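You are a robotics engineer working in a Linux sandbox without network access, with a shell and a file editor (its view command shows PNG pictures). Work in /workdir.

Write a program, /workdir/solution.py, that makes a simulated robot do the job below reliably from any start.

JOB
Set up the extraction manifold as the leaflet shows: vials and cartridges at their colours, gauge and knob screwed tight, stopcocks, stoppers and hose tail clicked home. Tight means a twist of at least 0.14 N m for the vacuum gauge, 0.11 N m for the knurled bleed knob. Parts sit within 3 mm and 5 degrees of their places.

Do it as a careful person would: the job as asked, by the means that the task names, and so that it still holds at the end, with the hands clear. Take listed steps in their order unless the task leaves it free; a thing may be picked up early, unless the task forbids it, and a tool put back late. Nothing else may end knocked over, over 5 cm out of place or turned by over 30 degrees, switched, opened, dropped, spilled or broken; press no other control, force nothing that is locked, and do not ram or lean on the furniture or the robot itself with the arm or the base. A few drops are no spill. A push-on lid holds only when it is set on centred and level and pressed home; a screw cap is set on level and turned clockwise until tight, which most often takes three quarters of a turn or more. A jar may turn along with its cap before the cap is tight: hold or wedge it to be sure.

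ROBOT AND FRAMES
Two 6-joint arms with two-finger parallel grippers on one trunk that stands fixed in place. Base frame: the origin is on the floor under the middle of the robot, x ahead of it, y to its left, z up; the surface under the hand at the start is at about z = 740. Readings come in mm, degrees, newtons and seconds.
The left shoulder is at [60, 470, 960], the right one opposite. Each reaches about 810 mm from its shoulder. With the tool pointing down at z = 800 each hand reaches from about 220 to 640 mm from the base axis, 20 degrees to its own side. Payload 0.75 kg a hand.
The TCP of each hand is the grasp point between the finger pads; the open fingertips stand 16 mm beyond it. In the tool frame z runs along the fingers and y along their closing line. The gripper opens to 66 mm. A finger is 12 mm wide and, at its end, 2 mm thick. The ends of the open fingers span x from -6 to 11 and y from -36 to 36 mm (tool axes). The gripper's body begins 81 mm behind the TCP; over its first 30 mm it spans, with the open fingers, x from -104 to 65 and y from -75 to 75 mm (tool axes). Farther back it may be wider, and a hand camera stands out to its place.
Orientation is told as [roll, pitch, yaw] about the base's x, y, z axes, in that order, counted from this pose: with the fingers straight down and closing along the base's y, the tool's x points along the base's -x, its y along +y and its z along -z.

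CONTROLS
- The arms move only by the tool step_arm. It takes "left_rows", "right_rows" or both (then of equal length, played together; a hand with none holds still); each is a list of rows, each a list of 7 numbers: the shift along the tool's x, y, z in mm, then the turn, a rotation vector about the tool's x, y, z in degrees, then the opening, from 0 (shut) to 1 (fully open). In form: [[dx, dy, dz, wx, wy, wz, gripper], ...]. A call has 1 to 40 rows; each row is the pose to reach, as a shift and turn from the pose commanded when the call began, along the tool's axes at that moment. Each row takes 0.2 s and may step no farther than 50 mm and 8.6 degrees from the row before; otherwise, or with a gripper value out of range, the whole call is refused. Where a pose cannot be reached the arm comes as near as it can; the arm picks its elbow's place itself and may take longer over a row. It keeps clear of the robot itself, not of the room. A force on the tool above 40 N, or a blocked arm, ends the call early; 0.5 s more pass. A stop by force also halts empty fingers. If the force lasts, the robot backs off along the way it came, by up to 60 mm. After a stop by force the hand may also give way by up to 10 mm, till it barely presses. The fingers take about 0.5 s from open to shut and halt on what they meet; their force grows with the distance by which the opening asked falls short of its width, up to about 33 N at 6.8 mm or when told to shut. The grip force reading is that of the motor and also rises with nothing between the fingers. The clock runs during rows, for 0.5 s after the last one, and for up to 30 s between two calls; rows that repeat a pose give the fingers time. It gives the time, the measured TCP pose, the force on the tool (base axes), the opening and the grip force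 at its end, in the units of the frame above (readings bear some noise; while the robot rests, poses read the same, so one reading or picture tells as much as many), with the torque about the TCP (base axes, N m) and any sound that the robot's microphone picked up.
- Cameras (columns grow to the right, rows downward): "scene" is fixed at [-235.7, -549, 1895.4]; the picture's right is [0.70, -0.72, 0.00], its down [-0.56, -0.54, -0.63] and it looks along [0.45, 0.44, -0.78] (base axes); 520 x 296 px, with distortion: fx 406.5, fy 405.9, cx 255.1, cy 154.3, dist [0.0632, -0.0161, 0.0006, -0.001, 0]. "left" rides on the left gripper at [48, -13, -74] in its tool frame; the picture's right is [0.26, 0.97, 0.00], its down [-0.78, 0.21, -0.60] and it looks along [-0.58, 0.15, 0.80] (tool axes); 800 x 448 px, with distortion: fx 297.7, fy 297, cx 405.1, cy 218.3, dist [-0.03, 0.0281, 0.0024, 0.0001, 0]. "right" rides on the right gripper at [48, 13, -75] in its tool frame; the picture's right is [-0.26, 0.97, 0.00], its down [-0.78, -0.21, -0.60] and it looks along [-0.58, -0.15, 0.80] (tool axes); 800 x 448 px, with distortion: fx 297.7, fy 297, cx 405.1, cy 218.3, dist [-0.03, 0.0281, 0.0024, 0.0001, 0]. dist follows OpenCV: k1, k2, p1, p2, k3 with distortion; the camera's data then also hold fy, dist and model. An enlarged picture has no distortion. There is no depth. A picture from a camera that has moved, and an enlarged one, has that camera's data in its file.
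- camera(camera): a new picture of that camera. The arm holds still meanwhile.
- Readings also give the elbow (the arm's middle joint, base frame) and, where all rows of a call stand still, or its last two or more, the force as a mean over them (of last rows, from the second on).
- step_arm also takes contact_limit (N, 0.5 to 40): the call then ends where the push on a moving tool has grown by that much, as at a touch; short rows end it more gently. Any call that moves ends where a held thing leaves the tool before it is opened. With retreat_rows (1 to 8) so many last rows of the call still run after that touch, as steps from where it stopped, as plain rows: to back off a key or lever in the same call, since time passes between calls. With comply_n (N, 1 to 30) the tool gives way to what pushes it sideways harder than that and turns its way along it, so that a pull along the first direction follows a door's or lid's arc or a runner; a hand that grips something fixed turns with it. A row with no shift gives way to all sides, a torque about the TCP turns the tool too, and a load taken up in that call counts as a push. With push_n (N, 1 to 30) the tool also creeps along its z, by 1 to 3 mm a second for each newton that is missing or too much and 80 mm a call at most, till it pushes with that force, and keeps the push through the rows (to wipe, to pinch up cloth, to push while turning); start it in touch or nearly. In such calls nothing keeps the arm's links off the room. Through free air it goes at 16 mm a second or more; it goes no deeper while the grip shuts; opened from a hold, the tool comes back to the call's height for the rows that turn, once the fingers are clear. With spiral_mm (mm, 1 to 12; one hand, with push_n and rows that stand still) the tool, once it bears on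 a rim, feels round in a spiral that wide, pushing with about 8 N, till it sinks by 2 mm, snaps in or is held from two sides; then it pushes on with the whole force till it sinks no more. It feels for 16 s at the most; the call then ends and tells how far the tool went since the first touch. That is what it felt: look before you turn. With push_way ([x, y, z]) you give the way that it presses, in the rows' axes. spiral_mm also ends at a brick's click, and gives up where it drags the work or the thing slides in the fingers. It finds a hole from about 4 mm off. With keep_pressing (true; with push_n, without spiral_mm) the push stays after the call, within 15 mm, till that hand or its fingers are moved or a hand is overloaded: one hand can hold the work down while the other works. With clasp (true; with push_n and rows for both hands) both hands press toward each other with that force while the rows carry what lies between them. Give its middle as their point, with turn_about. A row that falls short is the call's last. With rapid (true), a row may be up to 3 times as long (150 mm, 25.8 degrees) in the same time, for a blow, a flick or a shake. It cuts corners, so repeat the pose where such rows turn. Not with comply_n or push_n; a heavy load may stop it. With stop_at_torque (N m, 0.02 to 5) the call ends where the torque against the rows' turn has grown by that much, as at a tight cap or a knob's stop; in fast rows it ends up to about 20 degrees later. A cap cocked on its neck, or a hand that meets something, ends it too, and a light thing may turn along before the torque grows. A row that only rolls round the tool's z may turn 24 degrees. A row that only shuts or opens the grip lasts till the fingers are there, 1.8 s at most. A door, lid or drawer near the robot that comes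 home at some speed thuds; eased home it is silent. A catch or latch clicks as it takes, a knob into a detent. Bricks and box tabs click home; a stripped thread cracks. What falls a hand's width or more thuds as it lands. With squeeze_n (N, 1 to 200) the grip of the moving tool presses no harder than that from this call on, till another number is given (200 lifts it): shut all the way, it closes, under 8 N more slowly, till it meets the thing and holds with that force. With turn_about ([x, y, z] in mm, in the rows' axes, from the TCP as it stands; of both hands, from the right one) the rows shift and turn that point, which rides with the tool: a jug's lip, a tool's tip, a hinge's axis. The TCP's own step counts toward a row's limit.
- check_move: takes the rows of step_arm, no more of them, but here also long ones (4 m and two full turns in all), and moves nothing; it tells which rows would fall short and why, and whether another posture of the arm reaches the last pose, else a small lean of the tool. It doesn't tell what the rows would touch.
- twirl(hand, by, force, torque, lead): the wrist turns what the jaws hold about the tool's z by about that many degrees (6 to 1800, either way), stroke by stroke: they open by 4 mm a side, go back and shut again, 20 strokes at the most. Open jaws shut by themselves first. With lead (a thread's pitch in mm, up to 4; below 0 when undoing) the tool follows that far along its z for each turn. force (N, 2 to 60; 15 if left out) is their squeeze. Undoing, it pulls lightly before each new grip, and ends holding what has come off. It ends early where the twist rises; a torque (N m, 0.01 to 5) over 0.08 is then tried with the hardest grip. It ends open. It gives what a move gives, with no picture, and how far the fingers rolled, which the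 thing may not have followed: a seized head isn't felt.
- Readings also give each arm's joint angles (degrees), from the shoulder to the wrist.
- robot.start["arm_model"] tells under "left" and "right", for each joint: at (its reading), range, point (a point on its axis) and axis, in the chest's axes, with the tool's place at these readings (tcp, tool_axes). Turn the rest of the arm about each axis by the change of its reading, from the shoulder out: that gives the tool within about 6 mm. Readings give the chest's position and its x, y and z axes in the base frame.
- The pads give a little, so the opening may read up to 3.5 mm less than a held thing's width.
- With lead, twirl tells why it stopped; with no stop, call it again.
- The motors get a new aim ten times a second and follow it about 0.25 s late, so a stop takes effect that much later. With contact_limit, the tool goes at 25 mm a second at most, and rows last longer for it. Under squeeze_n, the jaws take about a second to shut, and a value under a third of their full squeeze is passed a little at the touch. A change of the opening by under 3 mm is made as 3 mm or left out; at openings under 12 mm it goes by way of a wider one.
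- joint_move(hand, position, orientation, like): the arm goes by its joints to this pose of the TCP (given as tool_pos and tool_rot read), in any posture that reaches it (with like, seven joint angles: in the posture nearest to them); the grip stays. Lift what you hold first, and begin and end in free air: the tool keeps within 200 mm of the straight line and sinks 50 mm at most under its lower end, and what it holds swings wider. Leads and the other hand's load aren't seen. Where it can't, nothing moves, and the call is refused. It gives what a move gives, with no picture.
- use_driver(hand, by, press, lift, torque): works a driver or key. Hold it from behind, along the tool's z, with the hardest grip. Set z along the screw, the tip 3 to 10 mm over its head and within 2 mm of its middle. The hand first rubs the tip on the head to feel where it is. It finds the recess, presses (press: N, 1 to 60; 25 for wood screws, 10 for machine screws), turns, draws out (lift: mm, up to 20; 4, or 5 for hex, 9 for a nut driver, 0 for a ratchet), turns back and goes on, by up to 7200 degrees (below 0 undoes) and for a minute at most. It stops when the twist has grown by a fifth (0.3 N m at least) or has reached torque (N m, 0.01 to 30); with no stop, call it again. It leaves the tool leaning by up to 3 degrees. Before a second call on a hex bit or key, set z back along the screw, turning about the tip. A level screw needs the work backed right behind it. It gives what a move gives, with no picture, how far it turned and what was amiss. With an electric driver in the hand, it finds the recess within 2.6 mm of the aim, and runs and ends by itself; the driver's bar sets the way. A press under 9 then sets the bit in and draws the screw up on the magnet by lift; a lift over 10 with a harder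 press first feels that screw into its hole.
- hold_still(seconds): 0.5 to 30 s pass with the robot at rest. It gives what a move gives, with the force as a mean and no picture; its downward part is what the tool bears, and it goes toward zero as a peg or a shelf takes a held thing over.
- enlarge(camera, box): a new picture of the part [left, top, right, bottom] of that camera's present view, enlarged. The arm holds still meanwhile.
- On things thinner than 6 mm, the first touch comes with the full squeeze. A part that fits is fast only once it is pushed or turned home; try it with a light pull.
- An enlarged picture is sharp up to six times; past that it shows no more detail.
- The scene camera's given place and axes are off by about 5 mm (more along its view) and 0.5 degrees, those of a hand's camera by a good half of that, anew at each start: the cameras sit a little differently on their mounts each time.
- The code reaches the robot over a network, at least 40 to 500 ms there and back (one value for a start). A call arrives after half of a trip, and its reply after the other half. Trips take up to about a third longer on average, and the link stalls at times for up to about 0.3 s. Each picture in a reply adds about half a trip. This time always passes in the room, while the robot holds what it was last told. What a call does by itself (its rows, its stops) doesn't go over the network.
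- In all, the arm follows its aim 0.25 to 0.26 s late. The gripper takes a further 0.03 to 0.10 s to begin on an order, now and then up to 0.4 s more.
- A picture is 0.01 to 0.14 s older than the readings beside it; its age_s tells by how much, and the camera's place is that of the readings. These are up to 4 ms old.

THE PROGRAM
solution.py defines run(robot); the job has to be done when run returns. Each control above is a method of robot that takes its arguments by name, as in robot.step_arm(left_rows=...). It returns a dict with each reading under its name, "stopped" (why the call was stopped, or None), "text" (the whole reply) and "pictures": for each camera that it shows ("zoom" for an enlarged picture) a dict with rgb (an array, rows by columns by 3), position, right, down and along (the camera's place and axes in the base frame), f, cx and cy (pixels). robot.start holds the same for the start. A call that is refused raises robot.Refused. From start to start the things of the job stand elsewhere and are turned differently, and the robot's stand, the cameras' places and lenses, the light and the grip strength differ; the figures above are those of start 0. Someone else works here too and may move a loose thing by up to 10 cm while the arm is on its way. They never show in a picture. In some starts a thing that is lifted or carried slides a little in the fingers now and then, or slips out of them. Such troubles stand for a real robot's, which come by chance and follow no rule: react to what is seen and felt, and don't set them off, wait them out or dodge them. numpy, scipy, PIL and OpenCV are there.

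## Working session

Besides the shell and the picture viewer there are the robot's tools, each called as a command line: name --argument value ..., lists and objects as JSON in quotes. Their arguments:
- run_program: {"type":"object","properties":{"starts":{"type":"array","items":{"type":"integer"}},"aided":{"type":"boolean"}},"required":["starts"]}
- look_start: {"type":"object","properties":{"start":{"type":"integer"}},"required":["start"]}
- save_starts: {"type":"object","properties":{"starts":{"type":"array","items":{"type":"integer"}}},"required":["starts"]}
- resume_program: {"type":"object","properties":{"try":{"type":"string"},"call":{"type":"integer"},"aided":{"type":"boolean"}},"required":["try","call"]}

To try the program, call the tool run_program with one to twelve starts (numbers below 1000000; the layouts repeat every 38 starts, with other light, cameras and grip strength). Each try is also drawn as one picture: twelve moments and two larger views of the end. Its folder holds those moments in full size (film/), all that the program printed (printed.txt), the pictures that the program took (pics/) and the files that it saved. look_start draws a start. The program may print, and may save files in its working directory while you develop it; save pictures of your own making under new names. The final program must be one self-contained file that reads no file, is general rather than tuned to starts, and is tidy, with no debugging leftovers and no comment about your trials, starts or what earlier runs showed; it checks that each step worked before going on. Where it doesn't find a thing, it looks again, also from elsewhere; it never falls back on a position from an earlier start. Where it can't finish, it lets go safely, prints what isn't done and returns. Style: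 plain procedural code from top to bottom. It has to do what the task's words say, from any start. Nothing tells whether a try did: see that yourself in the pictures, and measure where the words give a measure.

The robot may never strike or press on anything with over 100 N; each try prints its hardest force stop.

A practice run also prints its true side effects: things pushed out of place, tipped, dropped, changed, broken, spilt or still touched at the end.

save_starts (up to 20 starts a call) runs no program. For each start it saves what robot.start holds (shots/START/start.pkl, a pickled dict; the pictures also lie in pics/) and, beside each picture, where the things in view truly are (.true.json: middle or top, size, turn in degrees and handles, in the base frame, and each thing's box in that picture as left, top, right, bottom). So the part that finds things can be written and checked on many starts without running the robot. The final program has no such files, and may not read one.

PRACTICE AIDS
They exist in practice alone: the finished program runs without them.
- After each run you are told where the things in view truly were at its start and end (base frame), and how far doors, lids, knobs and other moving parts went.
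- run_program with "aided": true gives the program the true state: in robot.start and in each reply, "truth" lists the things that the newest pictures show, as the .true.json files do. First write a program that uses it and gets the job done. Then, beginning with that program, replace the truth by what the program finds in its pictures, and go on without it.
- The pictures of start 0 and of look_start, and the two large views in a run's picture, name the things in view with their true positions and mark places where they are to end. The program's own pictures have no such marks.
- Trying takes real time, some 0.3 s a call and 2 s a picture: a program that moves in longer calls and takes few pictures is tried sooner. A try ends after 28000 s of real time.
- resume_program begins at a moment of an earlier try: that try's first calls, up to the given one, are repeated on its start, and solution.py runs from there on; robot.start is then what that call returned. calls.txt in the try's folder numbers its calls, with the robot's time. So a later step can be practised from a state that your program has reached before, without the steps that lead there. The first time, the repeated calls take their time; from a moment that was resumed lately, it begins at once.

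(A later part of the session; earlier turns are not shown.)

```bash
cd /workdir; cat src/80_handle.py
```

```text
# ------------------------------------------------------------------ taking and putting

WEIGHT = {"carrier": .15, "cover": .25, "gauge": .1, "vial": .03}
SNAPPING = ("hose tail", "stopper", "stopcock")
ASIDES = lattice(10, 10, 21, 21)
PAD = np.array([PAD_MIDDLE, 0, 10])
PLATE_FEET = np.c_[oblong(210, 80), np.zeros(4)]


def corners(thing):
    return apply(thing.T, np.vstack([p.points[::3] for p in thing.shape]))


def move_plate(plate, T):
    """Gives a plate a new pose, along with all that rides on it."""
    for thing in obstacles(*S.unknown, plate):
        if thing.T[2, 3] > plate.T[2, 3] + 2 and within(plate, thing.T[:2, 3], 0):
            thing.T = T @ inv(plate.T) @ thing.T
    plate.T = T


def things_before(view, thing):
    """The things that may hide a thing in a view."""
    eye = camera_of(view)[:3, 3]
    if thing.kind in PLATES:
        return [t for t in S.things if t.kind in RESTS or t.kind == "cover" and t.T[2, 3] > thing.T[2, 3] + 50]
    return [t for t in S.things if t.kind in RESTS and t is not thing and norm(middle_of(t) - eye) < norm(middle_of(thing) - eye)]


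def fit_plate(views, plate, start, doubt):
    """Fits a plate to views from a pose that may be so many mm off."""
    views, cameras = [masked(v, things_before(v, plate)) for v in views], [camera_of(v) for v in views]
    scale = max(v.f / norm(middle_of(plate) - C[:3, 3]) for v, C in zip(views, cameras))
    reaches = np.geomspace(np.clip((doubt + 1) * scale, 6, 40), 2, 5)
    fit = fit_shape(views, cameras, plate.shape, start, spread(start, [doubt, doubt, 1.2], [.3, .3, doubt / 2]), reaches, .5 * (len(views) > 1))
    note("  plate", plate.kind, fit.share, fit.counts, gap(plate.T, fit.T) * [1, 1, 1, 57, 57, 57],
         "sd", np.sqrt(np.diag(np.linalg.inv(fit.firmness + 1e-3 * np.eye(6))))[[0, 1, 2, 5]] * [1, 1, 1, 57])
    fit.there = None if fit.counts.sum() <= 40 else bool(fit.share > .55)
    return fit


def refit_plate(views, plate, doubt=3):
    """Corrects a plate's pose; tells whether it is there, or gives None if too little of it shows."""
    lying_flat = plate.T[2, 2] > np.cos(1.5 * DEG)
    fit = fit_plate(views, plate, level(*plate.T[:2, 3], plate.stay.height, yaw_of(plate.T)) if lying_flat else plate.T, doubt)
    if fit.there:
        move_plate(plate, fit.T)
    return fit.there


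def refit(hand, thing):
    """Looks at a thing from where the hand stands and corrects its pose; tells whether it is there."""
    view = take_view(hand, corners(thing), 3.2)
    if thing.kind in PLATES:
        return refit_plate([view], thing)
    for doubt in (5, 12):
        fit = fit_part(thing.kind, thing.T, [masked(view, things_before(view, thing))], (doubt, doubt, 1.2), (2, 2, 8))
        if fit.rating > .45:
            break
    note("  refit", thing.kind, fit.rating, fit.share, fit.counts[0], fit.T[:3, 3] - thing.T[:3, 3], gap(thing.T, fit.T)[3:] / DEG, fit.T[2])
    if fit.rating > .45:
        thing.T, thing.handle_seen = fit.T, getattr(fit, "handle_seen", False)
    return fit.rating > .45


def check_grip(hand):
    """Looks how the held thing sits in the fingers; tells whether it was seen."""
    held = S.held[hand]
    view = take_view(hand, corners(held.thing), 4)

    def fitter(grip):
        fits = []
        for slide, lean in ((2, 0), (6, 0), (5, 14), (5, -14), (5, 30), (5, -30)):
            start = shift(*PAD) @ pose(about(1, lean * DEG)) @ shift(*-PAD) @ grip
            slack = spread(start, [slide, .3, slide], [.7, 1.5 * slide, .7], apply(inv(start), PAD))
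            slack[5, 5] += (5 * DEG) ** 2
            fits.append(fit_shape([view], [mount(hand)], held.thing.shape, start, slack, np.geomspace(min(slide * view.f / 48, 60), 2, 6)))
            if fits[-1].share > .72:
                break
        return max(fits, key=lambda f: f.share + .04 * (f is fits[0]) - .3 * angle_between(f.T[:3, 2], grip[:3, 2]))

    fit = with_handle(fitter, [view], [mount(hand)], held.thing.kind, held.grip)
    note("  grip", held.thing.kind, 0, fit.share, fit.counts[0], fit.T[:3, 3] - held.grip[:3, 3], turn_vector(fit.T[:3, :3] @ held.grip[:3, :3].T) / DEG)
    if fit.share > .48:
        held.grip, held.thing.T = fit.T, tool(hand) @ fit.T
    held.thing.handle_seen = fit.share > .48 and getattr(fit, "handle_seen", False)
    return fit.share > .48


def centred(G):
    """The pose that a round thing takes in the tool's frame when the fingers close on it."""
    axis, nearest = G[:3, 2], G[:3, 3] + G[:3, 2] * dot(G[:3, 2], PAD - G[:3, 3])
    return shift(*nearest * [1, 0, 1]) @ pose(swing(axis, axis * [1, 0, 1])) @ shift(*-nearest) @ G


def gripping(hand, radius):
    return abs(S.width[hand] + 1.3 - 2 * radius) < 3.6


def reach_for(thing, move):
    """Brings the open fingers round a thing, after a last look at it."""
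    hand, back, believed = move.hand, stand_off(thing.kind, move.G), thing.T
    activate(hand)
    travel(hand, joints_for(hand, thing.T @ inv(move.G) @ shift(0, 0, -back)), opening_for(move.radius))
    if not refit(hand, thing):
        raise Trouble(f"the {thing.kind} is not where it was")
    T = thing.T @ inv(move.G)
    if norm(gap(believed @ inv(move.G), T)[:3]) > 4:
        if not np.isfinite(rate_tools(hand, T[None], back, opening_for(move.radius), 25, [thing])[0]):
            raise Trouble(f"the {thing.kind} needs another grip")
    glide(hand, T @ shift(0, 0, 8 - back))
    arrive(hand, T, EZ[None] * 10, .9)


def lift_clear(hand):
    """Lifts the held thing straight up, out of whatever it stands in."""
    heights = np.arange(25, 140, 20)
    q = joints_for(hand, pose(p=heights[:, None] * EZ) @ tool(hand))
    reached = np.minimum.accumulate(leeway(q)) > 0
    room = room_at(hand, q[reached]) if reached.any() else [0]
    glide(hand, shift(0, 0, heights[np.minimum(room, 8).argmax()]) @ tool(hand), 7)


def take(thing, move):
    """Grips a thing, lightly at first, and lifts it."""
    hand = move.hand
    thing.tried.append((hand, move.G))
    reach_for(thing, move)
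    grip = centred(inv(tool(hand)) @ thing.T)
    for squeeze in (8, 200):
        reply = set_fingers(hand, 0, squeeze_n=squeeze)
        note("  closed", S.width[hand], "of", 2 * move.radius, reply[hand + "_grasp_force"])
        if not gripping(hand, move.radius):
            raise Trouble(f"the fingers missed the {thing.kind}")
    S.held[hand] = Record(thing=thing, grip=grip, planned=move.G, radius=move.radius, place=move.place)
    S.load[hand], thing.turned = WEIGHT.get(family(thing.kind), 0.), 0.
    lift_clear(hand)
    if not gripping(hand, move.radius):
        raise Trouble(f"the {thing.kind} slipped out")
    check_grip(hand)


def let_go(hand):
    """Opens the fingers and draws the hand back."""
    held = S.held[hand]
    ease(hand)
    S.held[hand], S.load[hand] = None, 0.
    set_fingers(hand, opening_for(held.radius))
    resync(hand)
    glide(hand, tool(hand) @ shift(0, 0, -stand_off(held.thing.kind, held.grip)))


def rate_turns(hand, place):
    """The turns about its own axis with which the held thing can be brought to a place, and their costs."""
    held = S.held[hand]
    turns = AZIMUTHS[:1] if held.thing.kind in KEYED else AZIMUTHS
    off = gap(inv(held.grip), inv(held.planned))
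    as_planned = norm(off[:3]) < 5 and norm(off[3:]) < 10 * DEG
    for grip in [held.grip] + [held.planned] * int(as_planned):
        cost = rate_tools(hand, pose_at(place) @ turns @ inv(grip), stand_off(held.thing.kind, grip),
                          opening_for(held.radius), place.lift, [held.thing])
        if np.isfinite(cost).any():
            break
    return turns, cost


def look_over(hand, place):
    """Looks at the held thing and at the plate below it from one spot, so that the camera's errors cancel."""
    held = S.held[hand]
    if not check_grip(hand) and not gripping(hand, held.radius):
        raise Trouble(f"the {held.thing.kind} slipped out")
    if place.plate and held.thing.kind in RESTS:
        mouth = pose_at(place)[:3, 3] + EZ * place.sunk
        if not refit_plate([take_view(hand, mouth, 1.5)], place.plate) and refit_plate([take_view(hand, mouth, 1)], place.plate) is False:
            raise Trouble(f"the {place.plate.kind} is not where it was")


def next_aside(hand, misses):
    """The likeliest offset of a hole from where it was seen, given the points at which the held thing has met its rim."""
    sight = unit(S.held[hand].thing.T[:3, 3] - (tool(hand) @ mount(hand))[:3, 3])
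    draws = S.random.normal(size=(3000, 5))
    holes = (.7 * draws[:, :3] + 1.2 * draws[:, 3:4] * sight) * np.exp(.35 * draws[:, 4:])
    likely = np.ones(len(holes))
    for miss in misses:
        off, height = norm((miss - holes)[:, :2]), (miss - holes)[:, 2]
        likely *= (1 - .93 * np.exp(-(off / 1.3) ** 4)) * (.1 + np.exp(-2 * (height - np.clip(off - 2.4, -2.4, 0)) ** 2))
    return ASIDES[(likely @ (norm(ASIDES - holes[:, None, :2]) < 1.2)).argmax()] * bool(misses)


def last_click():
    """Whether a part was last heard to snap home or to pop loose; empty if neither."""
    return max(("", "snap", "pop"), key=lambda click: S.heard.rfind(click) if click else -1)


def lean_on(hand, T, force, point):
    reply = bear_down(hand, T, force, point)
    if S.held[hand] and not gripping(hand, S.held[hand].radius) and last_click() != "snap":
        raise Trouble(f"the {S.held[hand].thing.kind} slipped out")
    return reply


def sink(hand, seat, lowest, hardest=10):
    """Lowers the held thing to so far above its seat, bearing down where it sticks; gives the height that it reaches."""
    held, force = S.held[hand], 0
    height, held.touch = held.thing.T[2, 3] - seat[2, 3], held.thing.T
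    while height > lowest + .8 and force <= hardest:
        before, reach = height, .5 if force else min(5, height - lowest + .5)
        reply = lean_on(hand, shift(0, 0, height - reach) @ seat @ inv(held.grip), force, held.grip[:3, 3])
        height = held.thing.T[2, 3] - seat[2, 3]
        held.touch = held.touch if force else held.thing.T
        note("  sink", force, held.thing.T[:3, 3] - seat[:3, 3], reply[hand + "_contact_force"], S.width[hand])
        if reply["stopped"]:
            break
        force = 0 if before - height > (2 if force else reach * .6) else force + 5
    return height


def press(hand, point, forces):
    """Presses down harder and harder, till a snap is heard or the hand gives way."""
    T = tool(hand)
    for force in forces:
        if last_click() == "snap":
            break
        reply = lean_on(hand, T, force, point)
        note("  press", force, apply(tool(hand), point) - apply(T, point), reply[hand + "_contact_force"], S.width[hand])
        if reply["stopped"] or norm(apply(tool(hand), point) - apply(T, point)) > 4:
            break


def raise_to(hand, seat):
    """Takes the held thing straight up to the height of a pose."""
    ease(hand)
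    glide(hand, shift(0, 0, seat[2, 3] - S.held[hand].thing.T[2, 3]) @ tool(hand), 6, learn=False)


def entered(hand, place, depth):
    """Lowers the held plate so far into the chamber; tells whether all its corners have gone in, rather than tilted on the rim."""
    sink(hand, pose_at(place), place.sunk - depth, 5)
    seen = check_grip(hand)
    note("  corners", apply(inv(pose_at(place)) @ S.held[hand].thing.T, PLATE_FEET)[:, 2] - place.sunk)
    return seen and apply(inv(pose_at(place)) @ S.held[hand].thing.T, PLATE_FEET)[:, 2].max() < place.sunk - depth + 2.7


def lower_in(hand, place):
    """Lowers the carrier or the cover into the chamber, edging away from the side on which it catches."""
    held, chamber = S.held[hand], place.plate

    def hover(height):
        arrive(hand, shift(0, 0, height) @ pose_at(place) @ inv(held.grip), apply(held.grip, PLATE_FEET), 1.)

    for _ in range(4):
        glide(hand, shift(0, 0, place.sunk + 12) @ pose_at(place) @ inv(held.grip), 16)
        resync(hand)
        look_over(hand, place)
        hover(place.sunk + 3.5)
        if entered(hand, place, 5) and entered(hand, place, 13):
            break
        lean = held.thing.T[:2, 2] - chamber.T[:2, 2] + S.random.normal(0, .003, 2)
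        note("  missed", 0, lean / DEG)
        raise_to(hand, shift(0, 0, place.sunk + 14) @ pose_at(place))
        move_plate(chamber, shift(*2.2 * unit(lean), 0) @ chamber.T)
    else:
        raise Trouble(f"the {held.thing.kind} does not go into the chamber")
    if held.thing.kind == "cover":
        sink(hand, pose_at(place), 0)
        return
    glide(hand, shift(0, 0, 7) @ pose_at(place) @ inv(held.grip), 9, learn=False)
    check_grip(hand)
    refit_plate([take_view(hand, corners(chamber), 1)], chamber, 1.5)
    for _ in range(3):
        hover(3.5)
        sink(hand, pose_at(place), 0)
        if norm((held.thing.T - pose_at(place))[:2, 3]) < 1:
            break


def put(hand, place):
    """Brings the held thing over a place and lowers it in, feeling for the hole where it misses."""
    held, kind = S.held[hand], S.held[hand].thing.kind
    held.place = place
    for S.cramped in sorted({S.cramped, True}):
        turns, cost = rate_turns(hand, place)
        note("  turn", cost.min())
        if np.isfinite(cost).any():
            break
    else:
        raise Trouble(f"the {kind} sits badly in the fingers")
    shallow = 0 < place.sunk < 5  # too shallow to tell by sight: the rim is felt first
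    misses, mouth, aside = [], place.sunk, np.zeros(2)

    def seat(height=0.):
        return shift(*aside, height) @ pose_at(place) @ turns[cost.argmin()]

    travel(hand, joints_for(hand, seat(place.lift) @ inv(held.grip)))
    if kind in PLATES and place.plate:
        return lower_in(hand, place)
    first_seen = place.plate and place.plate.T
    for attempt in range(12):
        feeling = shallow and attempt % 4 == 0
        if feeling or not shallow:
            if place.lift > place.sunk + 26 or attempt:
                glide(hand, seat(place.sunk + 12) @ inv(held.grip), 16)
            resync(hand)
            if place.plate:
                move_plate(place.plate, first_seen)  # else the errors of look after look add up
            look_over(hand, place)
        aside = unit(tool(hand)[:2, 1]) * 6.5 if feeling else next_aside(hand, misses)
        glide(hand, seat(place.sunk + 8) @ inv(held.grip))
        if held.thing.T[2, 3] > seat(place.sunk + 14)[2, 3]:
            raise Trouble(f"something is in the {kind}'s way")
        arrive(hand, seat(place.sunk + 3.5) @ inv(held.grip), held.grip[None, :3, 3], (1.1 if feeling else .7) if place.plate else 2)
        height = sink(hand, seat(), max(place.sunk - 5, -3 * shallow), 0 if feeling else 10)
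        miss = (held.touch - pose_at(place))[:3, 3]
        if shallow:
            mouth = np.clip(height, place.sunk - 3 if feeling else mouth, place.sunk + 4)
        if height < mouth - (1.9 if shallow else 2.3) or place.sunk == 0:
            if place.sunk > 30:
                aside = np.zeros(2)
                glide(hand, seat(7) @ inv(held.grip), 9, learn=False)
            if family(kind) == "cartridge" and place.sunk:
                set_fingers(hand, 0, squeeze_n=8)
            if place.sunk > 5:
                height = sink(hand, seat(), 2 if kind in SNAPPING else 0)
            if height < 4.5:
                return
            set_fingers(hand, 0, squeeze_n=200)
        note("  missed", height, miss - mouth * EZ)
        misses.append(miss - mouth * EZ)
        raise_to(hand, seat(place.sunk + 6))
    raise Trouble(f"the {kind} does not go into its place")


def lies_loose(thing):
    return thing.kind in RESTS and not (thing.mode and thing.mode.sunk) and not within(known("chamber")[0], middle_of(thing)[:2], 0)


def plan_shove(thing, pushed):
    """The best way for the shut fingertips to push a part, or else its neighbour, so that the part can be gripped."""
    ways, floor = np.c_[CIRCLE[::2], np.zeros(18)], corners(thing)[:, 2].min()
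    allowed = np.isfinite(grips_for(thing.kind).cost)
    after = np.min([rate_grips(thing, pose(p=22 * ways) @ thing.T, h, allowed).min((1, 2)) for h in HANDS], 0)
    k, starts = S.random.integers(18, size=200000), np.c_[middle_of(thing)[:2] + S.random.uniform(-65, 65, (200000, 2)), np.full(200000, floor + 4)]
    pushes = ways[k] * (1 if pushed is thing else -1)
    meets = np.isfinite(after[k]) & (distance_to(pushed, starts) > 3) & (distance_to(pushed, starts + 13 * pushes) < 0)
    k, starts, pushes = k[meets][:3000], starts[meets][:3000], pushes[meets][:3000]
    leans = S.random.normal(0, .3, (2, len(k)))
    R = about(0, leans[0]) @ about(1, leans[1]) @ about(2, S.random.uniform(0, 2 * np.pi, len(k))) @ TOOL_DOWN
    tools = np.array([pose(R, starts + along * pushes) @ shift(-PAD_MIDDLE, 0, -FINGERTIP) for along in (0, 15, 30)])
    shoves, lever = [], abs(np.cross(starts - middle_of(pushed), pushes)[:, 2])
    for hand in HANDS if len(k) else ():
        cost = after[k] + lever / 15 + 4 * (leans ** 2).sum(0) + sum(rate_tools(hand, T, 45, 0, 25, [pushed] * bool(n)) for n, T in enumerate(tools))
        shoves.append(Record(cost=cost.min() + 3 * pushed.shoves + 2 * (pushed.kind in RESTS), hand=hand, tools=tools[:, cost.argmin()], pushed=pushed))
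        note("shove", pushed.kind, hand, len(k), cost.min(), after[k[cost.argmin()]], pushes[cost.argmin()], starts[cost.argmin()] - middle_of(thing), leans[:, cost.argmin()] / DEG)
    return shoves


def shove(thing):
    """Makes room for the fingers round a part that can't be gripped as it lies; gives what was pushed."""
    loose = [t for t in S.things if t is not thing and (lies_loose(t) or t.kind == "tray" and t.shoves < 2)]
    loose = [t for t in loose if distance_to(t, corners(thing)).min() < 20 and not within(t, middle_of(thing)[:2], 0)]
    best = min([s for pushed in [thing, *loose] for s in plan_shove(thing, pushed)], key=lambda s: s.cost, default=None)
    if not best or not np.isfinite(best.cost):
        return None
    hand, (first, _, last) = best.hand, best.tools
    activate(hand)
    travel(hand, joints_for(hand, first @ shift(0, 0, -45)), opening_for(4))
    set_fingers(hand, 0, squeeze_n=200)
    arrive(hand, first, EZ[None] * 10, 1.2)
    best.pushed.shoves += 1
    glide(hand, last, 3, learn=False)
    glide(hand, shift(0, 0, 25) @ tool(hand) @ shift(0, 0, -20), learn=False)
    set_fingers(hand, opening_for(4))
    return best.pushed


def tamp(thing):
    """Presses on a part's top with the shut fingertips."""
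    tilts = np.repeat(np.arange(-3, 7) * 10, 24)
    tips = np.c_[PAD_MIDDLE + 4.5 * np.sign(tilts), 0 * tilts, FINGERTIP + 0 * tilts]
    G = pose(about(1, np.pi + tilts * DEG), tips) @ shift(0, 0, -HEIGHT[thing.kind] - 4) @ np.tile(AZIMUTHS, (10, 1, 1))
    costs = {h: rate_tools(h, thing.T @ inv(G), 32, opening_for(4), 25, [thing]) + (tilts / 20) ** 2 + staleness(thing, h, G)
             for h in HANDS}
    hand = min(HANDS, key=lambda h: costs[h].min())
    k = costs[hand].argmin()
    thing.tried.append((hand, G[k]))
    note("tamp", hand, tilts[k], costs[hand][k])
    if not np.isfinite(costs[hand][k]):
        raise Trouble(f"no way to press on the {thing.kind}")
    reach_for(thing, Record(hand=hand, G=G[k], radius=4))
    set_fingers(hand, 0, squeeze_n=200)
    bear_down(hand, shift(0, 0, -6) @ tool(hand), 0, tips[k])
    press(hand, tips[k], (6, 15, 21, 26, 31))
    ease(hand)
    glide(hand, shift(0, 0, 8) @ tool(hand) @ shift(0, 0, -28), learn=False)
    set_fingers(hand, opening_for(4))


# ------------------------------------------------------------------ screwing

THREADS = {"knob": Record(pitch=1.25, turns=6, squeeze=200, twist=.18), "gauge": Record(pitch=1.5, turns=3, squeeze=18, twist=.21)}
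SHORT_STROKE = 40 * DEG


def plan_stroke(thing):
    """The hand and grip that give a part the longest clockwise turn in comfort, and that turn."""
    grips = grips_for(thing.kind)
    strokes = []
    for S.cramped, poorer in ((False, 1), (True, 2.5)):
        allowed = np.isfinite(grips.cost) & (abs(grips.tilt) <= 60)[:, None] & (grips.cost < grips.cost.min() + poorer)
        for hand in HANDS:
            cost = grips.cost + rate_grips(thing, thing.T[None], hand, allowed)[0] + ((grips.tilt / 30) ** 2 + (grips.tilt != 0))[:, None]
            cost += staleness(thing, hand, grips.G)
            q = np.nan_to_num(backward(hand, thing.T @ inv(grips.G)))
            onward = np.where(abs(np.roll(q, -1, 1) - q).max(-1) < 40 * DEG, np.maximum(cost, np.roll(cost, -1, 1)), np.inf)
            for steps in range(2, 20):
                total = np.max([np.roll(onward, -n, 1) for n in range(steps)], 0) + 24 / steps + 3 * S.cramped
                k, a = np.unravel_index(total.argmin(), total.shape)
                G = shift(-PAD_MIDDLE * (grips.tilt[k] == 0), 0, 0) @ grips.G[k, a]
                strokes.append(Record(cost=total[k, a], hand=hand, G=G, radius=grips.radius[k], angle=steps * 15 * DEG,
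                                      cramped=S.cramped, tilt=grips.tilt[k]))
        stroke = min(strokes, key=lambda s: s.cost)
        if stroke.cost < 12:
            break
    S.cramped = stroke.cramped
    note("stroke", thing.kind, stroke.hand, stroke.cost, stroke.angle / DEG, stroke.tilt, S.cramped)
    if not np.isfinite(stroke.cost):
        raise Trouble(f"no way to turn the {thing.kind}")
    return stroke


def screw(thing):
    """Turns a part down its stud, stroke by stroke, till it has twice stood more than the twist that makes it tight."""
    thread, chamber = THREADS[thing.kind], known("chamber")[0]
    length = 2 * np.pi * thread.turns

    def follow_thread():
        left = max(0., length - thing.turned) / (2 * np.pi) * thread.pitch
        thing.T = level(*thing.T[:2, 3], chamber.T[2, 3] + BLOCK_TOP + left, 0)

    def swing_hand(first, last, **options):
        angles = np.linspace(first, last, 3 + int(abs(last - first) / DEG / 6))
        arc = joints_for(hand, thing.T @ level(0, 0, 0, -angles) @ inv(stroke.G))
        if not np.isfinite(arc).all():
            raise Trouble(f"the {thing.kind} has gone out of reach")
        reply = follow(hand, arc, 42, 8, learn=False, **options)
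        if reply["stopped"]:
            raise Trouble(f"turning the {thing.kind} was stopped: {reply['stopped']}")
        return reply

    def twist(first, push=0):
        """Turns the hand on to the stroke's end; gives the torque that it meets there, its own friction included."""
        reply = swing_hand(first, stroke.angle, dwell=3, relax=False, push=push)
        note("  stroke", thing.turned / DEG, "short", stroke.angle / DEG - (-yaw_of(tool(hand) @ stroke.G) / DEG + 30) % 360 + 30, reply[hand + "_torque"], reply[hand + "_contact_force"], (tool(hand) @ stroke.G)[:3, 3] - thing.T[:3, 3], S.width[hand], reply[hand + "_grasp_force"])
        return reply[hand + "_torque"][2] + np.cross(tool(hand)[:3, 3] - thing.T[:3, 3], reply[hand + "_contact_force"])[2] / 1000

    follow_thread()
    stroke = plan_stroke(thing)
    hand, refusals = stroke.hand, 0
    thing.tried.append((hand, stroke.G))
    reach_for(thing, stroke)
    follow_thread()
    idle = twist(0)
    for count in range(120):
        if refusals == 2 or thing.turned > 1.3 * length + 2 * np.pi:
            break
        first = stroke.angle - np.clip(length + 70 * DEG - thing.turned, min(SHORT_STROKE, stroke.angle), stroke.angle)
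        swing_hand(stroke.angle, first, dwell=1)
        if count % 3 == 2 or thing.turned > length:
            before = thing.T
            refit(hand, thing)
            dragged, thing.T = shift(*(thing.T - before)[:2, 3], 0), before
            move_plate(chamber, dragged @ chamber.T)
            swing_hand(first, first)
        set_fingers(hand, 0, squeeze_n=thread.squeeze if thing.turned < length + np.pi else 200)
        if not gripping(hand, stroke.radius):
            raise Trouble(f"the fingers missed the {thing.kind}")
        resistance = twist(first, 3 * (thing.turned < 2 * np.pi)) - idle
        thing.turned += stroke.angle - first
        refusals = refusals + 1 if resistance > thread.twist and thing.turned > length else 0
        note("  resistance", resistance, refusals)
        set_fingers(hand, opening_for(stroke.radius))
        follow_thread()
    glide(hand, tool(hand) @ shift(0, 0, -stand_off(thing.kind, stroke.G)))
    if refusals < 2:
        thing.turned = length
        raise Trouble(f"the {thing.kind} does not get tight")
```

```bash
cd /workdir; cat src/72_parts.py; cat tools/brief.sh; cat tools/t_plan.py; cat tools/layouts.py; ls runs | grep 029
```

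```text
# ------------------------------------------------------------------ keeping track of the parts

SEARCH_ORDER = ["gauge", "knob", "cartridge", "vial", "stopcock", "stopper", "hose tail"]
ZONES = {"left": [(330, 260), (500, 300), (480, 520), (300, 720), (480, 740)],
         "right": [(300, -60), (470, 0), (620, -60), (620, -270), (460, -330), (290, -310)]}


def parked(hand):
    return norm(tool(hand)[:3, 3] - PARKING[hand]) < 40


def activate(hand):
    """Gets the other arm out of the way."""
    if not parked(OTHER[hand]):
        park(OTHER[hand])


def nearest_hand(point):
    """The hand that is at work, if it can look at the point closely; else the nearer one."""
    distance = {h: norm((point - SHOULDER[h])[:2]) + 90 * parked(h) for h in HANDS}
    return min(HANDS, key=distance.get)


def overlook(hand, spots, distances=(300, 380)):
    activate(hand)
    views = []
    for spot in spots:
        view = view_point(hand, np.array([*spot, TABLE + 30]), distances, 1.8, [v.sight for v in views[-2:]], 55, S.things, 42)
        views += [view] if view else []
    return views


def close_views(point, count=2, zoom=3.5, but=(), distances=(170, 240), best=25):
    first = nearest_hand(point)
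    for hand in (first, OTHER[first]):
        activate(hand)
        views = []
        for _ in range(count):
            view = view_point(hand, point, distances, zoom, [v.sight for v in views], 62, but, best)
            views += [view] if view else []
        if views:
            return views
    return []


def find_leaflet(views):
    """Puts the leaflet's stand among the things to keep clear of."""
    probes = [(stuff, weight, z + TABLE, points) for stuff, weight, z, points in PATTERNS["leaflet"]]
    fits = []
    for x, y, yaw, _ in vote(views, probes, np.array([[560, -300], [880, 560.]]), 5, np.arange(-130, -49, 3) * DEG, 3, 40):
        T = level(x, y, TABLE + 132.3, yaw) @ pose(LEAFLET_LEAN)
        fits.append(fit_shape(views, [camera_of(v) for v in views], SHAPES["leaflet"], T, spread(T, [25, 25, 2], [1, 1, 5]), (30, 16, 8, 4, 3), 3))
    best = max(fits, key=lambda f: f.share * f.counts.sum() ** .3)
    note("leaflet", best.share, best.counts, best.T[:3, 3], best.T[:3, 2])
    if best.share > .4:
        S.things.append(Record(kind="leaflet", T=best.T, shape=SHAPES["leaflet"]))
    return best.share > .4


def table_top(views):
    """A map of the bench, in cells of 4 mm, that tells where the table's top is."""
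    looks = (layer_map(views, "table", TABLE, BENCH[0], 4, (175, 378))[0] > .5).astype(np.uint8)
    _, labels, areas, _ = cv2.connectedComponentsWithStats(cv2.morphologyEx(looks, cv2.MORPH_OPEN, np.ones((5, 5), np.uint8)))
    large = (areas[labels, 4] > 600) & (labels > 0)
    return cv2.fillConvexPoly(0 * looks, cv2.convexHull(cv2.findNonZero(large.astype(np.uint8))), 1)


def take_fit(thing, fit):
    thing.T, thing.mode, thing.handle_seen = fit.T, fit.mode, getattr(fit, "handle_seen", False)
    note("seen", thing.kind, fit.mode and fit.mode.name, fit.rating, middle_of(thing).round(), round(angle_between(fit.T[:3, 2], EZ) / DEG))


def inspect(kind, point, everywhere, thing=None):
    """The fit of a part to close views of a place, or None if it isn't there; thing is the part as it was last known."""
    tall, but = HEIGHT[kind] > 50, [thing] * bool(thing)
    views = close_views(point, 2, 2.2 if tall else 3.5, but, best=52 if tall and point[2] > TABLE + 35 else 30)
    if not views:
        return None
    fits = seek_part(kind, views, point[:2] + [[-36], [36]], but, everywhere, 2)
    if thing:
        fit = fit_part(kind, thing.T, [masked(v, things_before(v, thing)) for v in views], (5, 5, 3), (5, 5, 15))
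        fit.mode, fit.rating = thing.mode, fit.rating + .02
        fits = sorted(fits + [fit], key=lambda f: -f.rating)
    note("  inspect", kind, point.round(), [(f.mode and f.mode.name, round(float(f.rating), 2)) for f in fits[:3]])
    return fits[0] if fits and fits[0].rating > .48 else None


def missing():
    kinds = sorted(RESTS, key=lambda kind: SEARCH_ORDER.index(family(kind)))
    return [kind for kind in kinds if len(known(kind)) < PART_COUNTS[kind]]


def collect_parts(views, region, sure, everywhere=False):
    """Adds the missing parts that the views show; fits that are rated under sure get a close look."""
    maps, doubtful = {}, []

    def vacant(fit):
        middle = apply(fit.T, [0, 0, HEIGHT[fit.kind] / 2])
        return fit.kind in missing() and not any(within(t, middle[:2], 3) for t in S.things if t.kind in RESTS)

    def add(fit, kind):
        S.things.append(new_thing(kind))
        take_fit(S.things[-1], fit)

    for kind in missing():
        for fit in seek_part(kind, views, region, everywhere=everywhere, tries=4 + PART_COUNTS[kind], maps=maps):
            fit.kind = kind
            if fit.rating > sure and vacant(fit):
                add(fit, kind)
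            elif fit.rating > .17:
                doubtful.append(fit)
    tried = []
    for fit in sorted(doubtful, key=lambda f: -f.rating):
        point = apply(fit.T, [0, 0, HEIGHT[fit.kind] / 2])
        earlier = [p for kind, p in tried if kind == fit.kind]
        if vacant(fit) and len(earlier) < 2 + PART_COUNTS[fit.kind] and all(norm(p - point) > 25 for p in earlier):
            tried.append((fit.kind, point))
            closer = inspect(fit.kind, point, everywhere)
            if closer:
                add(closer, fit.kind)


def search(near=None):
    """Looks for the missing parts: first near a place, then all over the bench."""
    for attempt in range(0 if near is not None else 2, 5):
        if not missing():
            return
        if attempt < 2:
            size = 130 + 110 * attempt
            spots = near[:2] + CIRCLE[S.random.integers(9)::12 - 3 * attempt] * size * .5
            views, region = overlook(nearest_hand(near), spots, (260, 340)), np.clip(near[:2] + [[-size], [size]], *BENCH)
        else:
            views = [v for h in HANDS for v in overlook(h, ZONES[h] + S.random.normal(0, 35, (len(ZONES[h]), 2)), (260, 340))]
            region = BENCH
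        collect_parts(views, region, .7, near is not None and attempt != 2)


def survey():
    """Finds all things, and learns on the way where the hands and cameras truly are."""
    find_plates()
    far_views = []
    for hand, count in (("left", 12), ("right", 10)):
        activate(hand)
        calibrate_arm(hand, count)
        S.views += overlook(hand, ZONES[hand])
        for y in (110 * SIDE[hand], 280 * SIDE[hand]):
            far_views.append(view_point(hand, np.array([700., 170 + y, 880]), (380, 480), 1, steepest=75, but=S.unknown))
    link_arms()
    S.calibrated = True
    recalibrate()
    link_arms()
    if find_leaflet([v for v in far_views if v]):
        S.unknown[0].shape.pop()
    S.unknown[0].shape[0] = block(700, 2000, 0, TABLE + 95, (540, 0))
    S.table_top = table_top(S.views)
    collect_parts(S.views, BENCH, .66)
    S.views = []
    search()
    if not missing():
        S.unknown[0].shape.pop(0)
        S.unknown = [t for t in S.unknown if t.shape]
#!/bin/bash
# brief.sh RUN_startN [extra grep pattern]: the main events
grep -e '!!' -e DONE -e 'stopped in' -e 'left the tool' -e 'heard: [^s]' -e '   missed' -e ' plan ' -e '^[0-9]* stroke' -e '^[0-9]* tamp' -e Error ${2:+-e "$2"} /workdir/runs/$1/notes.txt | grep -v 'raise Run' | sed 's/; the commanded pose is now the measured one//; s/stopped in row [0-9]* ([a-z]* hand)://; s/step_arm//; s/ height / h/; s/ grip [0-9.]* take [0-9.]*//; s/direct [0-9.inf]*//; s/ False//; s/array//; s/\.00//; s/  */ /g' | cut -c1-${W:-135} | awk '/^[0-9]* missed/{m=m" "$3; next} {if(m)printf " missed"m";"; m=""; k=$0; sub(/^[0-9]* /,"",k); if(k==last){printf "*"; next}; last=k; if($2=="DONE")print " -> "$1; else printf " %s;",$0} END{print ""}'
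import sys; sys.path.insert(0,'/workdir/tools')
from lib import *
import lib
from layouts import layout
def from_truth(n):
    restore('W_start0'); S.errors={h:np.zeros(15) for h in HANDS}; keep=[t for t in S.things if t.kind=='leaflet']; S.things=[]
    for o in layout(n):
        w=o['name'].split(); k=next((k for k in SHAPES if all(x in w for x in k.split())),None)
        if 'gauge' in w: k='gauge'
        if k is None: print('?',o['name']); continue
        c=np.array(o['centre']); yaw=o['yaw']*DEG; z=o['foot_top_z'][0]
        if k in PLATES: S.things.append(Record(kind=k,shape=SHAPES[k],T=level(*c[:2],740,yaw)@shift(-54*(k=='chamber'),0,0)))
        elif k in RESTS:
            modes=[m for m in RESTS[k] if (m.name in('lying',))==(o['tilt']>45)]
            m=next((m for m in modes if bool(m.sunk)==(745<z<754)),modes[0])
            S.things.append(Record(kind=k,shape=SHAPES[k],T=level(*c[:2],758 if z>745 else 740,yaw if o['tilt']>45 else S.random.uniform(0,6))@m.T,mode=m))
    return S.things
def play(verbose=True):
    for h in HANDS: S.q[h]=joints_for(h,pose(about(2,SIDE[h]*.5)@TOOL_DOWN,PARKING[h]))
    done=[]
    for t in S.things: t.tried=[]
    for step in seats():
        for kind,g in sorted(step,key=lambda s:-min(norm(pose_at(s[1])[:3,3]-SHOULDER[h]) for h in HANDS)):
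            t=next((t for t in known(kind) if not any(t is d for d in done)),None)
            if t is None: continue
            done.append(t)
            for n in range(5):
                t0=time.time()
                try: m=plan(t,g)
                except Trouble as e: print('   !!!!',t.kind,e,getattr(t,'mode',Record(name='')).name,t.T[:3,3]); break
                if time.time()-t0>4: print('     ',round(time.time()-t0,1),'s')
                t.T=pose_at(m.place); t.mode=m.place.mode or Record(name='port')
                if m.place is g: break
            t.T=pose_at(g)
if __name__=='__main__':
    for n in sys.argv[1:]:
        restore(f'W_start{n}'); S.grips={}; S.load=dict.fromkeys(HANDS,0.); print('=====',n); play()
import sys; sys.path.insert(0,'/workdir/tools')
from lib import *
def layout(n):
    T={}
    for f in sorted(glob.glob(f'/workdir/shots/{n}/pics/*.true.json')):
        j=json.load(open(f))
        for o in (j if isinstance(j,list) else j.get('things',[])): T[(o['name'],*o['centre'])]=o
    return list(T.values())
if __name__=='__main__':
    print(layout(0)[0])
    for n in range(38):
        L=layout(n); c=[o for o in L if 'chamber' in o['name']][0]
        T=level(*c['centre'][:2],740,c['yaw']*DEG if 'yaw' in c else c['turn']*DEG)@shift(-54,0,0)
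        s=f"{n:2d} {T[0,3]:.0f},{T[1,3]:4.0f} yaw {yaw_of(T)/DEG:4.0f} "
        for k,p in [*STUDS.items(),('p-',(-84,0)),('p+',(84,0))]:
            X=apply(T,[*p,0]); s+=f" {k[:2]} "+'/'.join(f"{norm((X-SHOULDER[h])[:2]):.0f}" for h in HANDS)
        for k in('carrier','cover'):
            for o in L:
                if k in o['name']: s+=f" {k[:2]} {norm((np.array(o['centre'])-SHOULDER['left'])[:2]):.0f}"
        s+=' | '+' '.join(o['name'].split()[-1][:5]+str(o['tilt']) for o in L if o['tilt']>10)
        print(s)
029_start18
029_start19
029_start22
029_start23
029_start24
029_start25
029_start26
029_start30
029_start40
```

```bash
cd /workdir; for n in 25 19 30; do echo "=== $n"; W=110 tools/brief.sh 029_start$n; done
```

```text
=== 25
 381 plan hose tail left tilt -50 h7.25 total 10.82 ; -> 448
 448 plan knob left tilt 30 h20 total 4.60 ; missed 4.07; 506 stroke knob left 9.30 75 -10; -> 908
 908 plan gauge right tilt -20 h23.40 total 5.28 ('upright', ([298., 78., 740.])); 952 plan gauge left tilt 0 h23.40 total 2.21 ; 1007 stroke gauge left 4.53 285 0; -> 1147
 1147 plan carrier left tilt 0 h71 total 1.65 ; 1168 !! the carrier is not where it was; 1180 plan carrier left tilt 0 h76 total 2.40 ; -> 1272
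 1272 plan blue vial left tilt 0 h83 total 2.53 ; -> 1337
 1337 plan green vial left tilt 0 h83 total 2.53 ; -> 1403
 1403 plan yellow vial left tilt 0 h83 total 2.51 ; -> 1457
 1457 plan red vial left tilt 0 h83 total 2.54 ; -> 1519
 1519 plan cover left tilt 0 h50.75 total 1.66 ; -> 1603
 1603 plan stopper left tilt 20 h21.50 total 3.55 ; -> 1646
 1646 plan stopper left tilt 10 h21.50 total 3.14 ; -> 1696
 1709 plan stopcock left tilt 30 h34.50 total 3.64 ; -> 1760
 1774 plan stopcock left tilt 30 h34.50 total 4.57 ; -> 1824
 1832 plan stopcock left tilt 20 h29.80 total 2.69 ; -> 1887
 1906 plan stopcock right tilt 60 h29.80 total 13 ('plugged', ([362., -1., 750.])); 1963 plan stopcock left tilt 10 h29.80 total 2.57 ; -> 2018
 2018 plan blue cartridge right tilt 40 h41.67 total 7.57 ('plugged', ([361., -1., 748.])); 2068 plan blue cartridge left tilt 10 h33.33 total 1.76 ; -> 2127
 2137 plan green cartridge left tilt 110 h25 total 16.43 ('lying', ([306., 93., 751.])); 2183 plan green cartridge left tilt 60 h33.33 total 5.98 ; 2231 >> 1002 heard: pop; -> 2247
 2247 plan yellow cartridge right tilt 70 h66.67 total 7.07 ; -> 2304
 2304 plan red cartridge right tilt 70 h66.67 total 6.99 ; missed 11.95; -> 2372

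=== 19
 292 plan hose tail right tilt 90 h7.25 total 19.38 ('leaning', ([237., 77., 750.])); 307 !! the right hand was stopped: out of reach; 319 plan hose tail right tilt -100 h7.25 total 20.01 ('leaning', ([296., -8., 750.])); 335 !! the right hand was stopped: out of reach; 346 plan hose tail right tilt 100 h7.25 total 21.59 ('leaning', ([286., 31., 750.])); 370 !! the right hand was stopped: out of reach; 381 plan hose tail right tilt -90 h7.25 total 20.57 ('leaning', ([241., 98., 750.])); 445 plan hose tail right tilt 60 h11 total 7.46 ; missed 9.75 9.25; 524 tamp left 0 0.39; -> 552
 552 plan gauge right tilt 30 h28.20 total 3 ; 597 stroke gauge left 4.58 285 0; -> 764
 764 plan knob right tilt 20 h20 total 3.58 ; missed 3.84; 824 stroke knob left 9.43 75 -10; -> 1154
 1176 >> 540 the force on the tool passed its limit at 40 N (the readings are from after the stop); 1240 >> 570 the force on the tool passed its limit at 40 N (the readings are from after the stop); 1273 plan carrier left tilt 0 h71 total 1.63 ; -> 1337
 1337 plan blue vial left tilt 0 h83 total 2.54 ; -> 1384
 1384 plan green vial left tilt 0 h83 total 2.65 ; -> 1426
 1426 plan yellow vial left tilt 0 h83 total 2.52 ; -> 1472
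 1472 plan red vial left tilt 0 h83 total 2.54 ; -> 1521
 1521 plan cover left tilt 10 h50.75 total 1.70 ; -> 1589
 1589 plan stopper left tilt 30 h21.50 total 3.79 ; -> 1632
 1632 plan stopper left tilt 40 h21.50 total 4.90 ; 1680 tamp left 0 0.45; -> 1707
 1723 plan stopcock right tilt 50 h29.80 total 5.32 ; -> 1771
 1779 plan stopcock left tilt 40 h34.50 total 4.67 ; -> 1831
 1844 plan stopcock right tilt 10 h29.80 total 6.47 ('plugged', ([358., -92., 751.])); 1888 plan stopcock left tilt 30 h29.80 total 3.01 ; -> 1932
 1944 plan stopcock right tilt 60 h29.80 total 13.21 ('plugged', ([358., -91., 751.])); 1998 plan stopcock left tilt 30 h34.50 total 3.31 ; -> 2054
 2054 plan blue cartridge right tilt 40 h41.67 total 2.83 ; -> 2102
 2102 plan green cartridge left tilt -40 h50 total 5.86 ; missed 8.52 8.86; -> 2202
 2213 plan yellow cartridge right tilt -40 h50 total 7.69 ('plugged', ([358., -91., 749.])); 2260 plan yellow cartridge left tilt 30 h33.33 total 2.57 ; -> 2311
 2311 plan red cartridge right tilt 30 h33.33 total 6.57 ('plugged', ([359., -91., 749.])); 2366 plan red cartridge left tilt 30 h33.33 total 2.73 ; 2424 >> 1217 heard: pop; -> 2434

=== 30
 398 plan hose tail right tilt 30 h7.25 total 5.54 ; -> 454
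 454 plan gauge right tilt 40 h33 total 4.46 ; 506 stroke gauge left 5.24 285 0; -> 663
 663 plan knob right tilt 40 h20 total 5.35 ; missed 3.85; 730 stroke knob left 9.53 75 -10; -> 1081
 1101 >> 449 the force on the tool passed its limit at 40 N (the readings are from after the stop); 1113 plan carrier left tilt 0 h71 total 1.63 ; -> 1184
 1184 plan blue vial left tilt 0 h83 total 2.70 ; -> 1240
 1240 plan green vial left tilt 0 h83 total 2.66 ; -> 1292
 1292 plan yellow vial left tilt 0 h83 total 2.52 ; -> 1352
 1352 plan red vial left tilt 0 h83 total 2.59 ; -> 1407
 1407 plan cover left tilt 0 h50.75 total 1.66 ; -> 1467
 1467 plan stopper right tilt 0 h21.50 total 9.40 ('plugged', ([440., -92., 750.])); 1516 plan stopper left tilt 40 h21.50 total 5.20 ; -> 1568
 1577 plan stopper right tilt 100 h14.50 total 13.88 ('lying', ([290., 7., 746.])); 1634 plan stopper left tilt -50 h14.50 total 6.47 ; -> 1689
 1706 plan stopcock right tilt 0 h29.80 total 7.59 ('plugged', ([440., -92., 750.])); 1751 plan stopcock left tilt 40 h29.80 total 3.91 ; -> 1802
 1816 plan stopcock right tilt 0 h29.80 total 7.54 ('plugged', ([439., -91., 750.])); 1860 plan stopcock left tilt 40 h29.80 total 4.22 ; -> 1911
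 1925 plan stopcock right tilt 10 h29.80 total 7.52 ('plugged', ([438., -90., 750.])); 1974 plan stopcock left tilt 40 h34.50 total 4.15 ; -> 2026
 2036 plan stopcock right tilt -110 h34.50 total 23.74 ('lying', ([331., 22., 747.])); 2089 plan stopcock left tilt 70 h29.80 total 13.20 (None, ([518., 342., 871.])); 2153 plan stopcock left tilt 0 h29.80 total 2.74 ; -> 2214
 2214 plan blue cartridge right tilt 30 h33.33 total 6.96 ('plugged', ([438., -88., 748.])); 2269 plan blue cartridge left tilt 40 h41.67 total 3.09 ; -> 2322
 2334 plan green cartridge right tilt 110 h33.33 total 18.39 ('lying', ([318., -48., 751.])); 2398 plan green cartridge left tilt 50 h50 total 4.73 ; -> 2471
 2471 plan yellow cartridge right tilt 0 h33.33 total 5.66 ('plugged', ([437., -88., 748.])); 2525 plan yellow cartridge left tilt 40 h41.67 total 3.11 ; -> 2589
 2589 plan red cartridge right tilt 10 h33.33 total 6.42 ('plugged', ([435., -90., 748.])); 2646 plan red cartridge left tilt 40 h41.67 total 3.22 ; missed 10.47; -> 2726
```

```bash
cd /workdir; cat tools/nt.sh; tools/nt.sh 029_start25 2183 2250 190; ls runs/029_start25; grep -i -A22 "truly" runs/029_start25/*.txt | head -5
```

```text
#!/bin/bash
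awk -v a=$2 -v b=$3 '$1>=a && $1<=b' /workdir/runs/$1/notes.txt | sed 's/  */ /g; s/\[ /[/g; s/; the commanded pose is now the measured one//' | cut -c1-${4:-150}
2183 inspect green cartridge [348. 88. 752.] [('lying', 0.96), ('lying', 0.95), ('lying', 0.42)]
2183 seen green cartridge lying 0.96 [348. 88. 752.] 89
2183 off green cartridge [-97.01 -162.31 -147.96 30.9 83.56 14.87]
2183 plan green cartridge left tilt 60 height 33.33 grip 1.10 take 2.95 total 5.98 direct 5.98 False
2189 refit green cartridge 0.95 0.95 187 [-0.27 -0.4 -0.32] [-0.19 -0.09 0.01] [-0.87 0.5 0.02 751.07]
2195 arrive [1.81 -2.23 1.92]
2197 arrive [2.72 -1.57 1.74]
2199 arrive [1.51 -1.37 1.04]
2201 arrive [1.11 -1.34 1.13]
2203 closed 21.10 of 22.20 8.60
2205 closed 20.70 of 22.20 31.50
2208 grip green cartridge 0 0.82 130 [-0.74 -0.02 0.2 ] [-0.61 -0.89 -0.79]
2208 turn 1.27
2215 grip green cartridge 0 0.79 129 [-0.69 0.03 0.82] [-0.81 -0.79 -0.58]
2215 plate cover 0.78 [34] [1.55 1.05 0.36 0.14 0.05 0.26] sd [31.56 25.94 18.2 17.65]
2215 plate cover 0.63 [20] [1.71 0.96 0.39 0.1 0.07 0.27] sd [31.55 25.95 18.19 17.65]
2220 arrive [1.17 -0.67 0.14]
2222 arrive [1.3 -0.51 -0.76]
2224 arrive [0.31 1.55 0.26]
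2226 arrive [1.86 -2.82 -0.5 ]
2228 sink 0 [-0.46 0.19 10.61] [0.9, -1.1, 4.8] 20.70
2229 sink 0 [0.89 0.19 9.09] [1.0, -0.3, 7.8] 20.70
2231 >> 1002 step_arm heard: pop
2231 sink 5 [-1.38 0.88 3.46] [0.6, 1.5, 4.5] 20.70
2234 sink 0 [0.95 -0.35 2.13] [-0.3, -0.7, 8.2] 21.10
2236 sink 5 [1.14 0.1 1.75] [-1.4, 2.2, 11.7] 21.10
2237 sink 10 [0.16 0.22 -0.16] [2.5, -0.7, 13.7] 21.10
2240 press 14 [0.02 0.05 -0.2 ] [0.6, -0.8, 19.4] 20.70
2242 >> 1009 step_arm heard: snap
2242 press 19 [0.19 0.28 -1.09] [-0.6, 4.9, 24.7] 20.70
2247 refit green cartridge 0.88 0.88 184 [1.27 1.58 0.47] [0.35 -0.12 0.68] [0. 0. 1. 899.85]
2247 off green cartridge [1.44 1.43 0.46 0.38 0.08 60.35]
2247 DONE green cartridge
2247 off yellow cartridge [138. -481.19 -160.2 0.04 0.4 -3.83]
2247 plan yellow cartridge right tilt 70 height 66.67 grip 1.23 take 2.20 total 7.07 direct 7.07 False
calls.txt
film
film.png
log.pkl
notes.txt
pics
printed.txt
solution.py
views
```

```bash
cd /workdir; tools/nt.sh 029_start25 1709 2020 170 | grep -e grip -e refit -e DONE -e off -e handle -e press
```

```text
1709 handle 0.00 1.40 0.44
1709 off stopcock [-39.36 -309.71 -120.56 0.19 -0.35 -93.25]
1709 plan stopcock left tilt 30 height 34.50 grip 1.36 take 2.53 total 3.64 direct 3.64 False
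1723 handle 0.00 0.70 0.21
1723 refit stopcock 0.90 0.90 163 [0.69 0.24 0.32] [-0.39 0.34 -0.83] [-0. 0. 1. 750.69]
1734 handle 0.00 0.70 0.22
1734 grip stopcock 0 0.91 146 [0.03 0.04 -0.63] [-0.33 0.25 -1.32]
1740 handle 0.00 0.70 0.18
1740 grip stopcock 0 0.88 146 [0.04 0.03 0.29] [-0.11 0.31 -0.13]
1753 press 14 [0.09 0.14 -0.4 ] [0.5, -0.8, 21.3] 10.90
1755 press 19 [0.01 0.24 -1.48] [0.8, 0.5, 24.7] 10.90
1760 handle 0.00 0.70 0.28
1760 refit stopcock 0.84 0.84 163 [0.25 0.38 0.3 ] [-0.53 -0.03 -0.8 ] [0. -0.01 1. 871.82]
1760 off stopcock [0.3 0.35 0.3 -0.53 -0.03 -0.68]
1760 DONE stopcock
1774 handle 0.00 1.40 0.33
1774 off stopcock [-0.28 -354.3 -121.01 -0.19 -0.15 -94.16]
1774 plan stopcock left tilt 30 height 34.50 grip 1.67 take 3.28 total 4.57 direct 4.57 False
1786 handle 0.00 0.70 0.36
1786 refit stopcock 0.88 0.88 165 [1.54 0.34 0.52] [-0.05 0.37 -1.02] [-0.01 -0. 1. 750.2 ]
1798 handle 0.00 0.69 0.31
1798 grip stopcock 0 0.77 151 [-3.04 0.14 -1.16] [0.04 -6.78 -1.21]
1804 handle 0.00 0.67 0.28
1804 grip stopcock 0 0.84 154 [0.15 -0.19 -0.37] [0.57 -0.26 0.66]
1817 press 14 [0.13 0.26 -2.38] [-3.1, 3.5, 17.6] 10.90
1819 press 19 [0.21 0.39 -3.38] [3.3, -0.6, 24.2] 10.90
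1824 handle 0.00 0.70 0.23
1824 refit stopcock 0.85 0.85 160 [0.28 -1.05 -0.1 ] [-1.21 0.77 -0.05] [-0.01 -0.02 1. 871.49]
1824 off stopcock [0.15 -1.08 -0.1 -1.2 0.76 -0.27]
1824 DONE stopcock
1832 handle 0.00 1.40 0.47
1832 off stopcock [87.03 -264.97 -120.01 0.39 -0.25 -92.6 ]
1832 plan stopcock left tilt 20 height 29.80 grip 1.04 take 1.69 total 2.69 direct 2.69 False
1838 handle 0.00 0.70 0.23
1838 refit stopcock 0.94 0.94 155 [0.13 -0.25 0.27] [-0.42 -0.2 -0.35] [-0. 0. 1. 751.]
1856 handle 0.00 0.70 0.13
1856 grip stopcock 0 0.82 140 [-0.38 0.37 -0.88] [-0.64 0.42 -0.81]
1861 handle 0.00 0.70 0.21
1861 grip stopcock 0 0.87 139 [0.02 0.02 0.25] [0.28 0.11 0.74]
1880 press 14 [0.07 0.01 -0.3 ] [-0.8, 2.1, 19.1] 10.90
1882 press 19 [0.29 0.08 -1.3 ] [0.5, 0.9, 25.1] 10.90
1887 handle 0.00 0.70 0.16
1887 refit stopcock 0.87 0.87 155 [0.14 -0.3 -0. ] [-0.99 0.11 -0.1 ] [0. -0.02 1. 871.14]
1887 off stopcock [0.11 -0.32 0. -0.98 0.11 -0.18]
1887 DONE stopcock
1906 handle 10.00 1.40 0.35
1906 off stopcock [94.46 -501.8 -124.74 -17.14 -92.05 -41.36]
1906 plan stopcock right tilt 60 height 29.80 grip 3.97 take 5.99 total 13.00 direct inf ('plugged', array([362., -1., 750.]))
1918 handle 0.00 0.70 0.59
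1918 refit stopcock 0.93 0.93 216 [-0.29 -0.5 -0.33] [-0.85 0.78 -0. ] [0.96 0.28 -0.01 745.41]
1929 handle 0.00 0.70 0.54
1929 grip stopcock 0 0.88 177 [0.71 -0.07 0.43] [0.18 0.29 -0.31]
1936 handle 5.00 0.60 0.91
1936 grip stopcock 0 0.84 176 [-0.02 0.08 0.08] [-0.04 0.11 0.07]
1954 handle 0.00 0.68 0.54
1954 refit stopcock 0.85 0.85 223 [-0.08 -0.36 -0.05] [0.2 0.18 0. ] [-0. 0. 1. 749.9]
1963 handle 0.00 1.40 0.29
1963 off stopcock [72.5 -260.66 -119.77 -0.25 0.09 -84.18]
1963 plan stopcock left tilt 10 height 29.80 grip 1.04 take 1.64 total 2.57 direct 2.57 False
1976 handle 0.00 0.70 0.17
1976 refit stopcock 0.92 0.92 136 [0.52 -0.19 0.06] [0.45 0.03 -1.68] [-0. 0.01 1. 751.09]
1989 handle 0.00 0.70 0.16
1989 grip stopcock 0 0.87 120 [0.05 0.11 -1.05] [0.23 -0.05 0.01]
1994 handle 0.00 0.70 0.16
1994 grip stopcock 0 0.84 120 [0.1 0.01 0.08] [0.17 0.13 0.84]
2012 press 14 [-0.02 0.14 -0.2 ] [1.5, 0.1, 22.2] 10.90
2013 press 19 [0.24 0.18 -1.1 ] [2.9, -1.3, 26.8] 10.90
2018 handle 0.00 0.70 0.20
2018 refit stopcock 0.86 0.86 138 [0.12 0.01 0.12] [-0.47 -0.3 0.98] [0.01 -0. 1. 870.74]
2018 off stopcock [0.12 -0.01 0.12 -0.46 -0.29 0.62]
2018 DONE stopcock
2018 off blue cartridge [169. -398.04 -157.49 0.1 -0.01 -17.13]
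2018 plan blue cartridge right tilt 40 height 41.67 grip 0.82 take 3.35 total 7.57 direct inf ('plugged', array([361., -1., 748.]))
```

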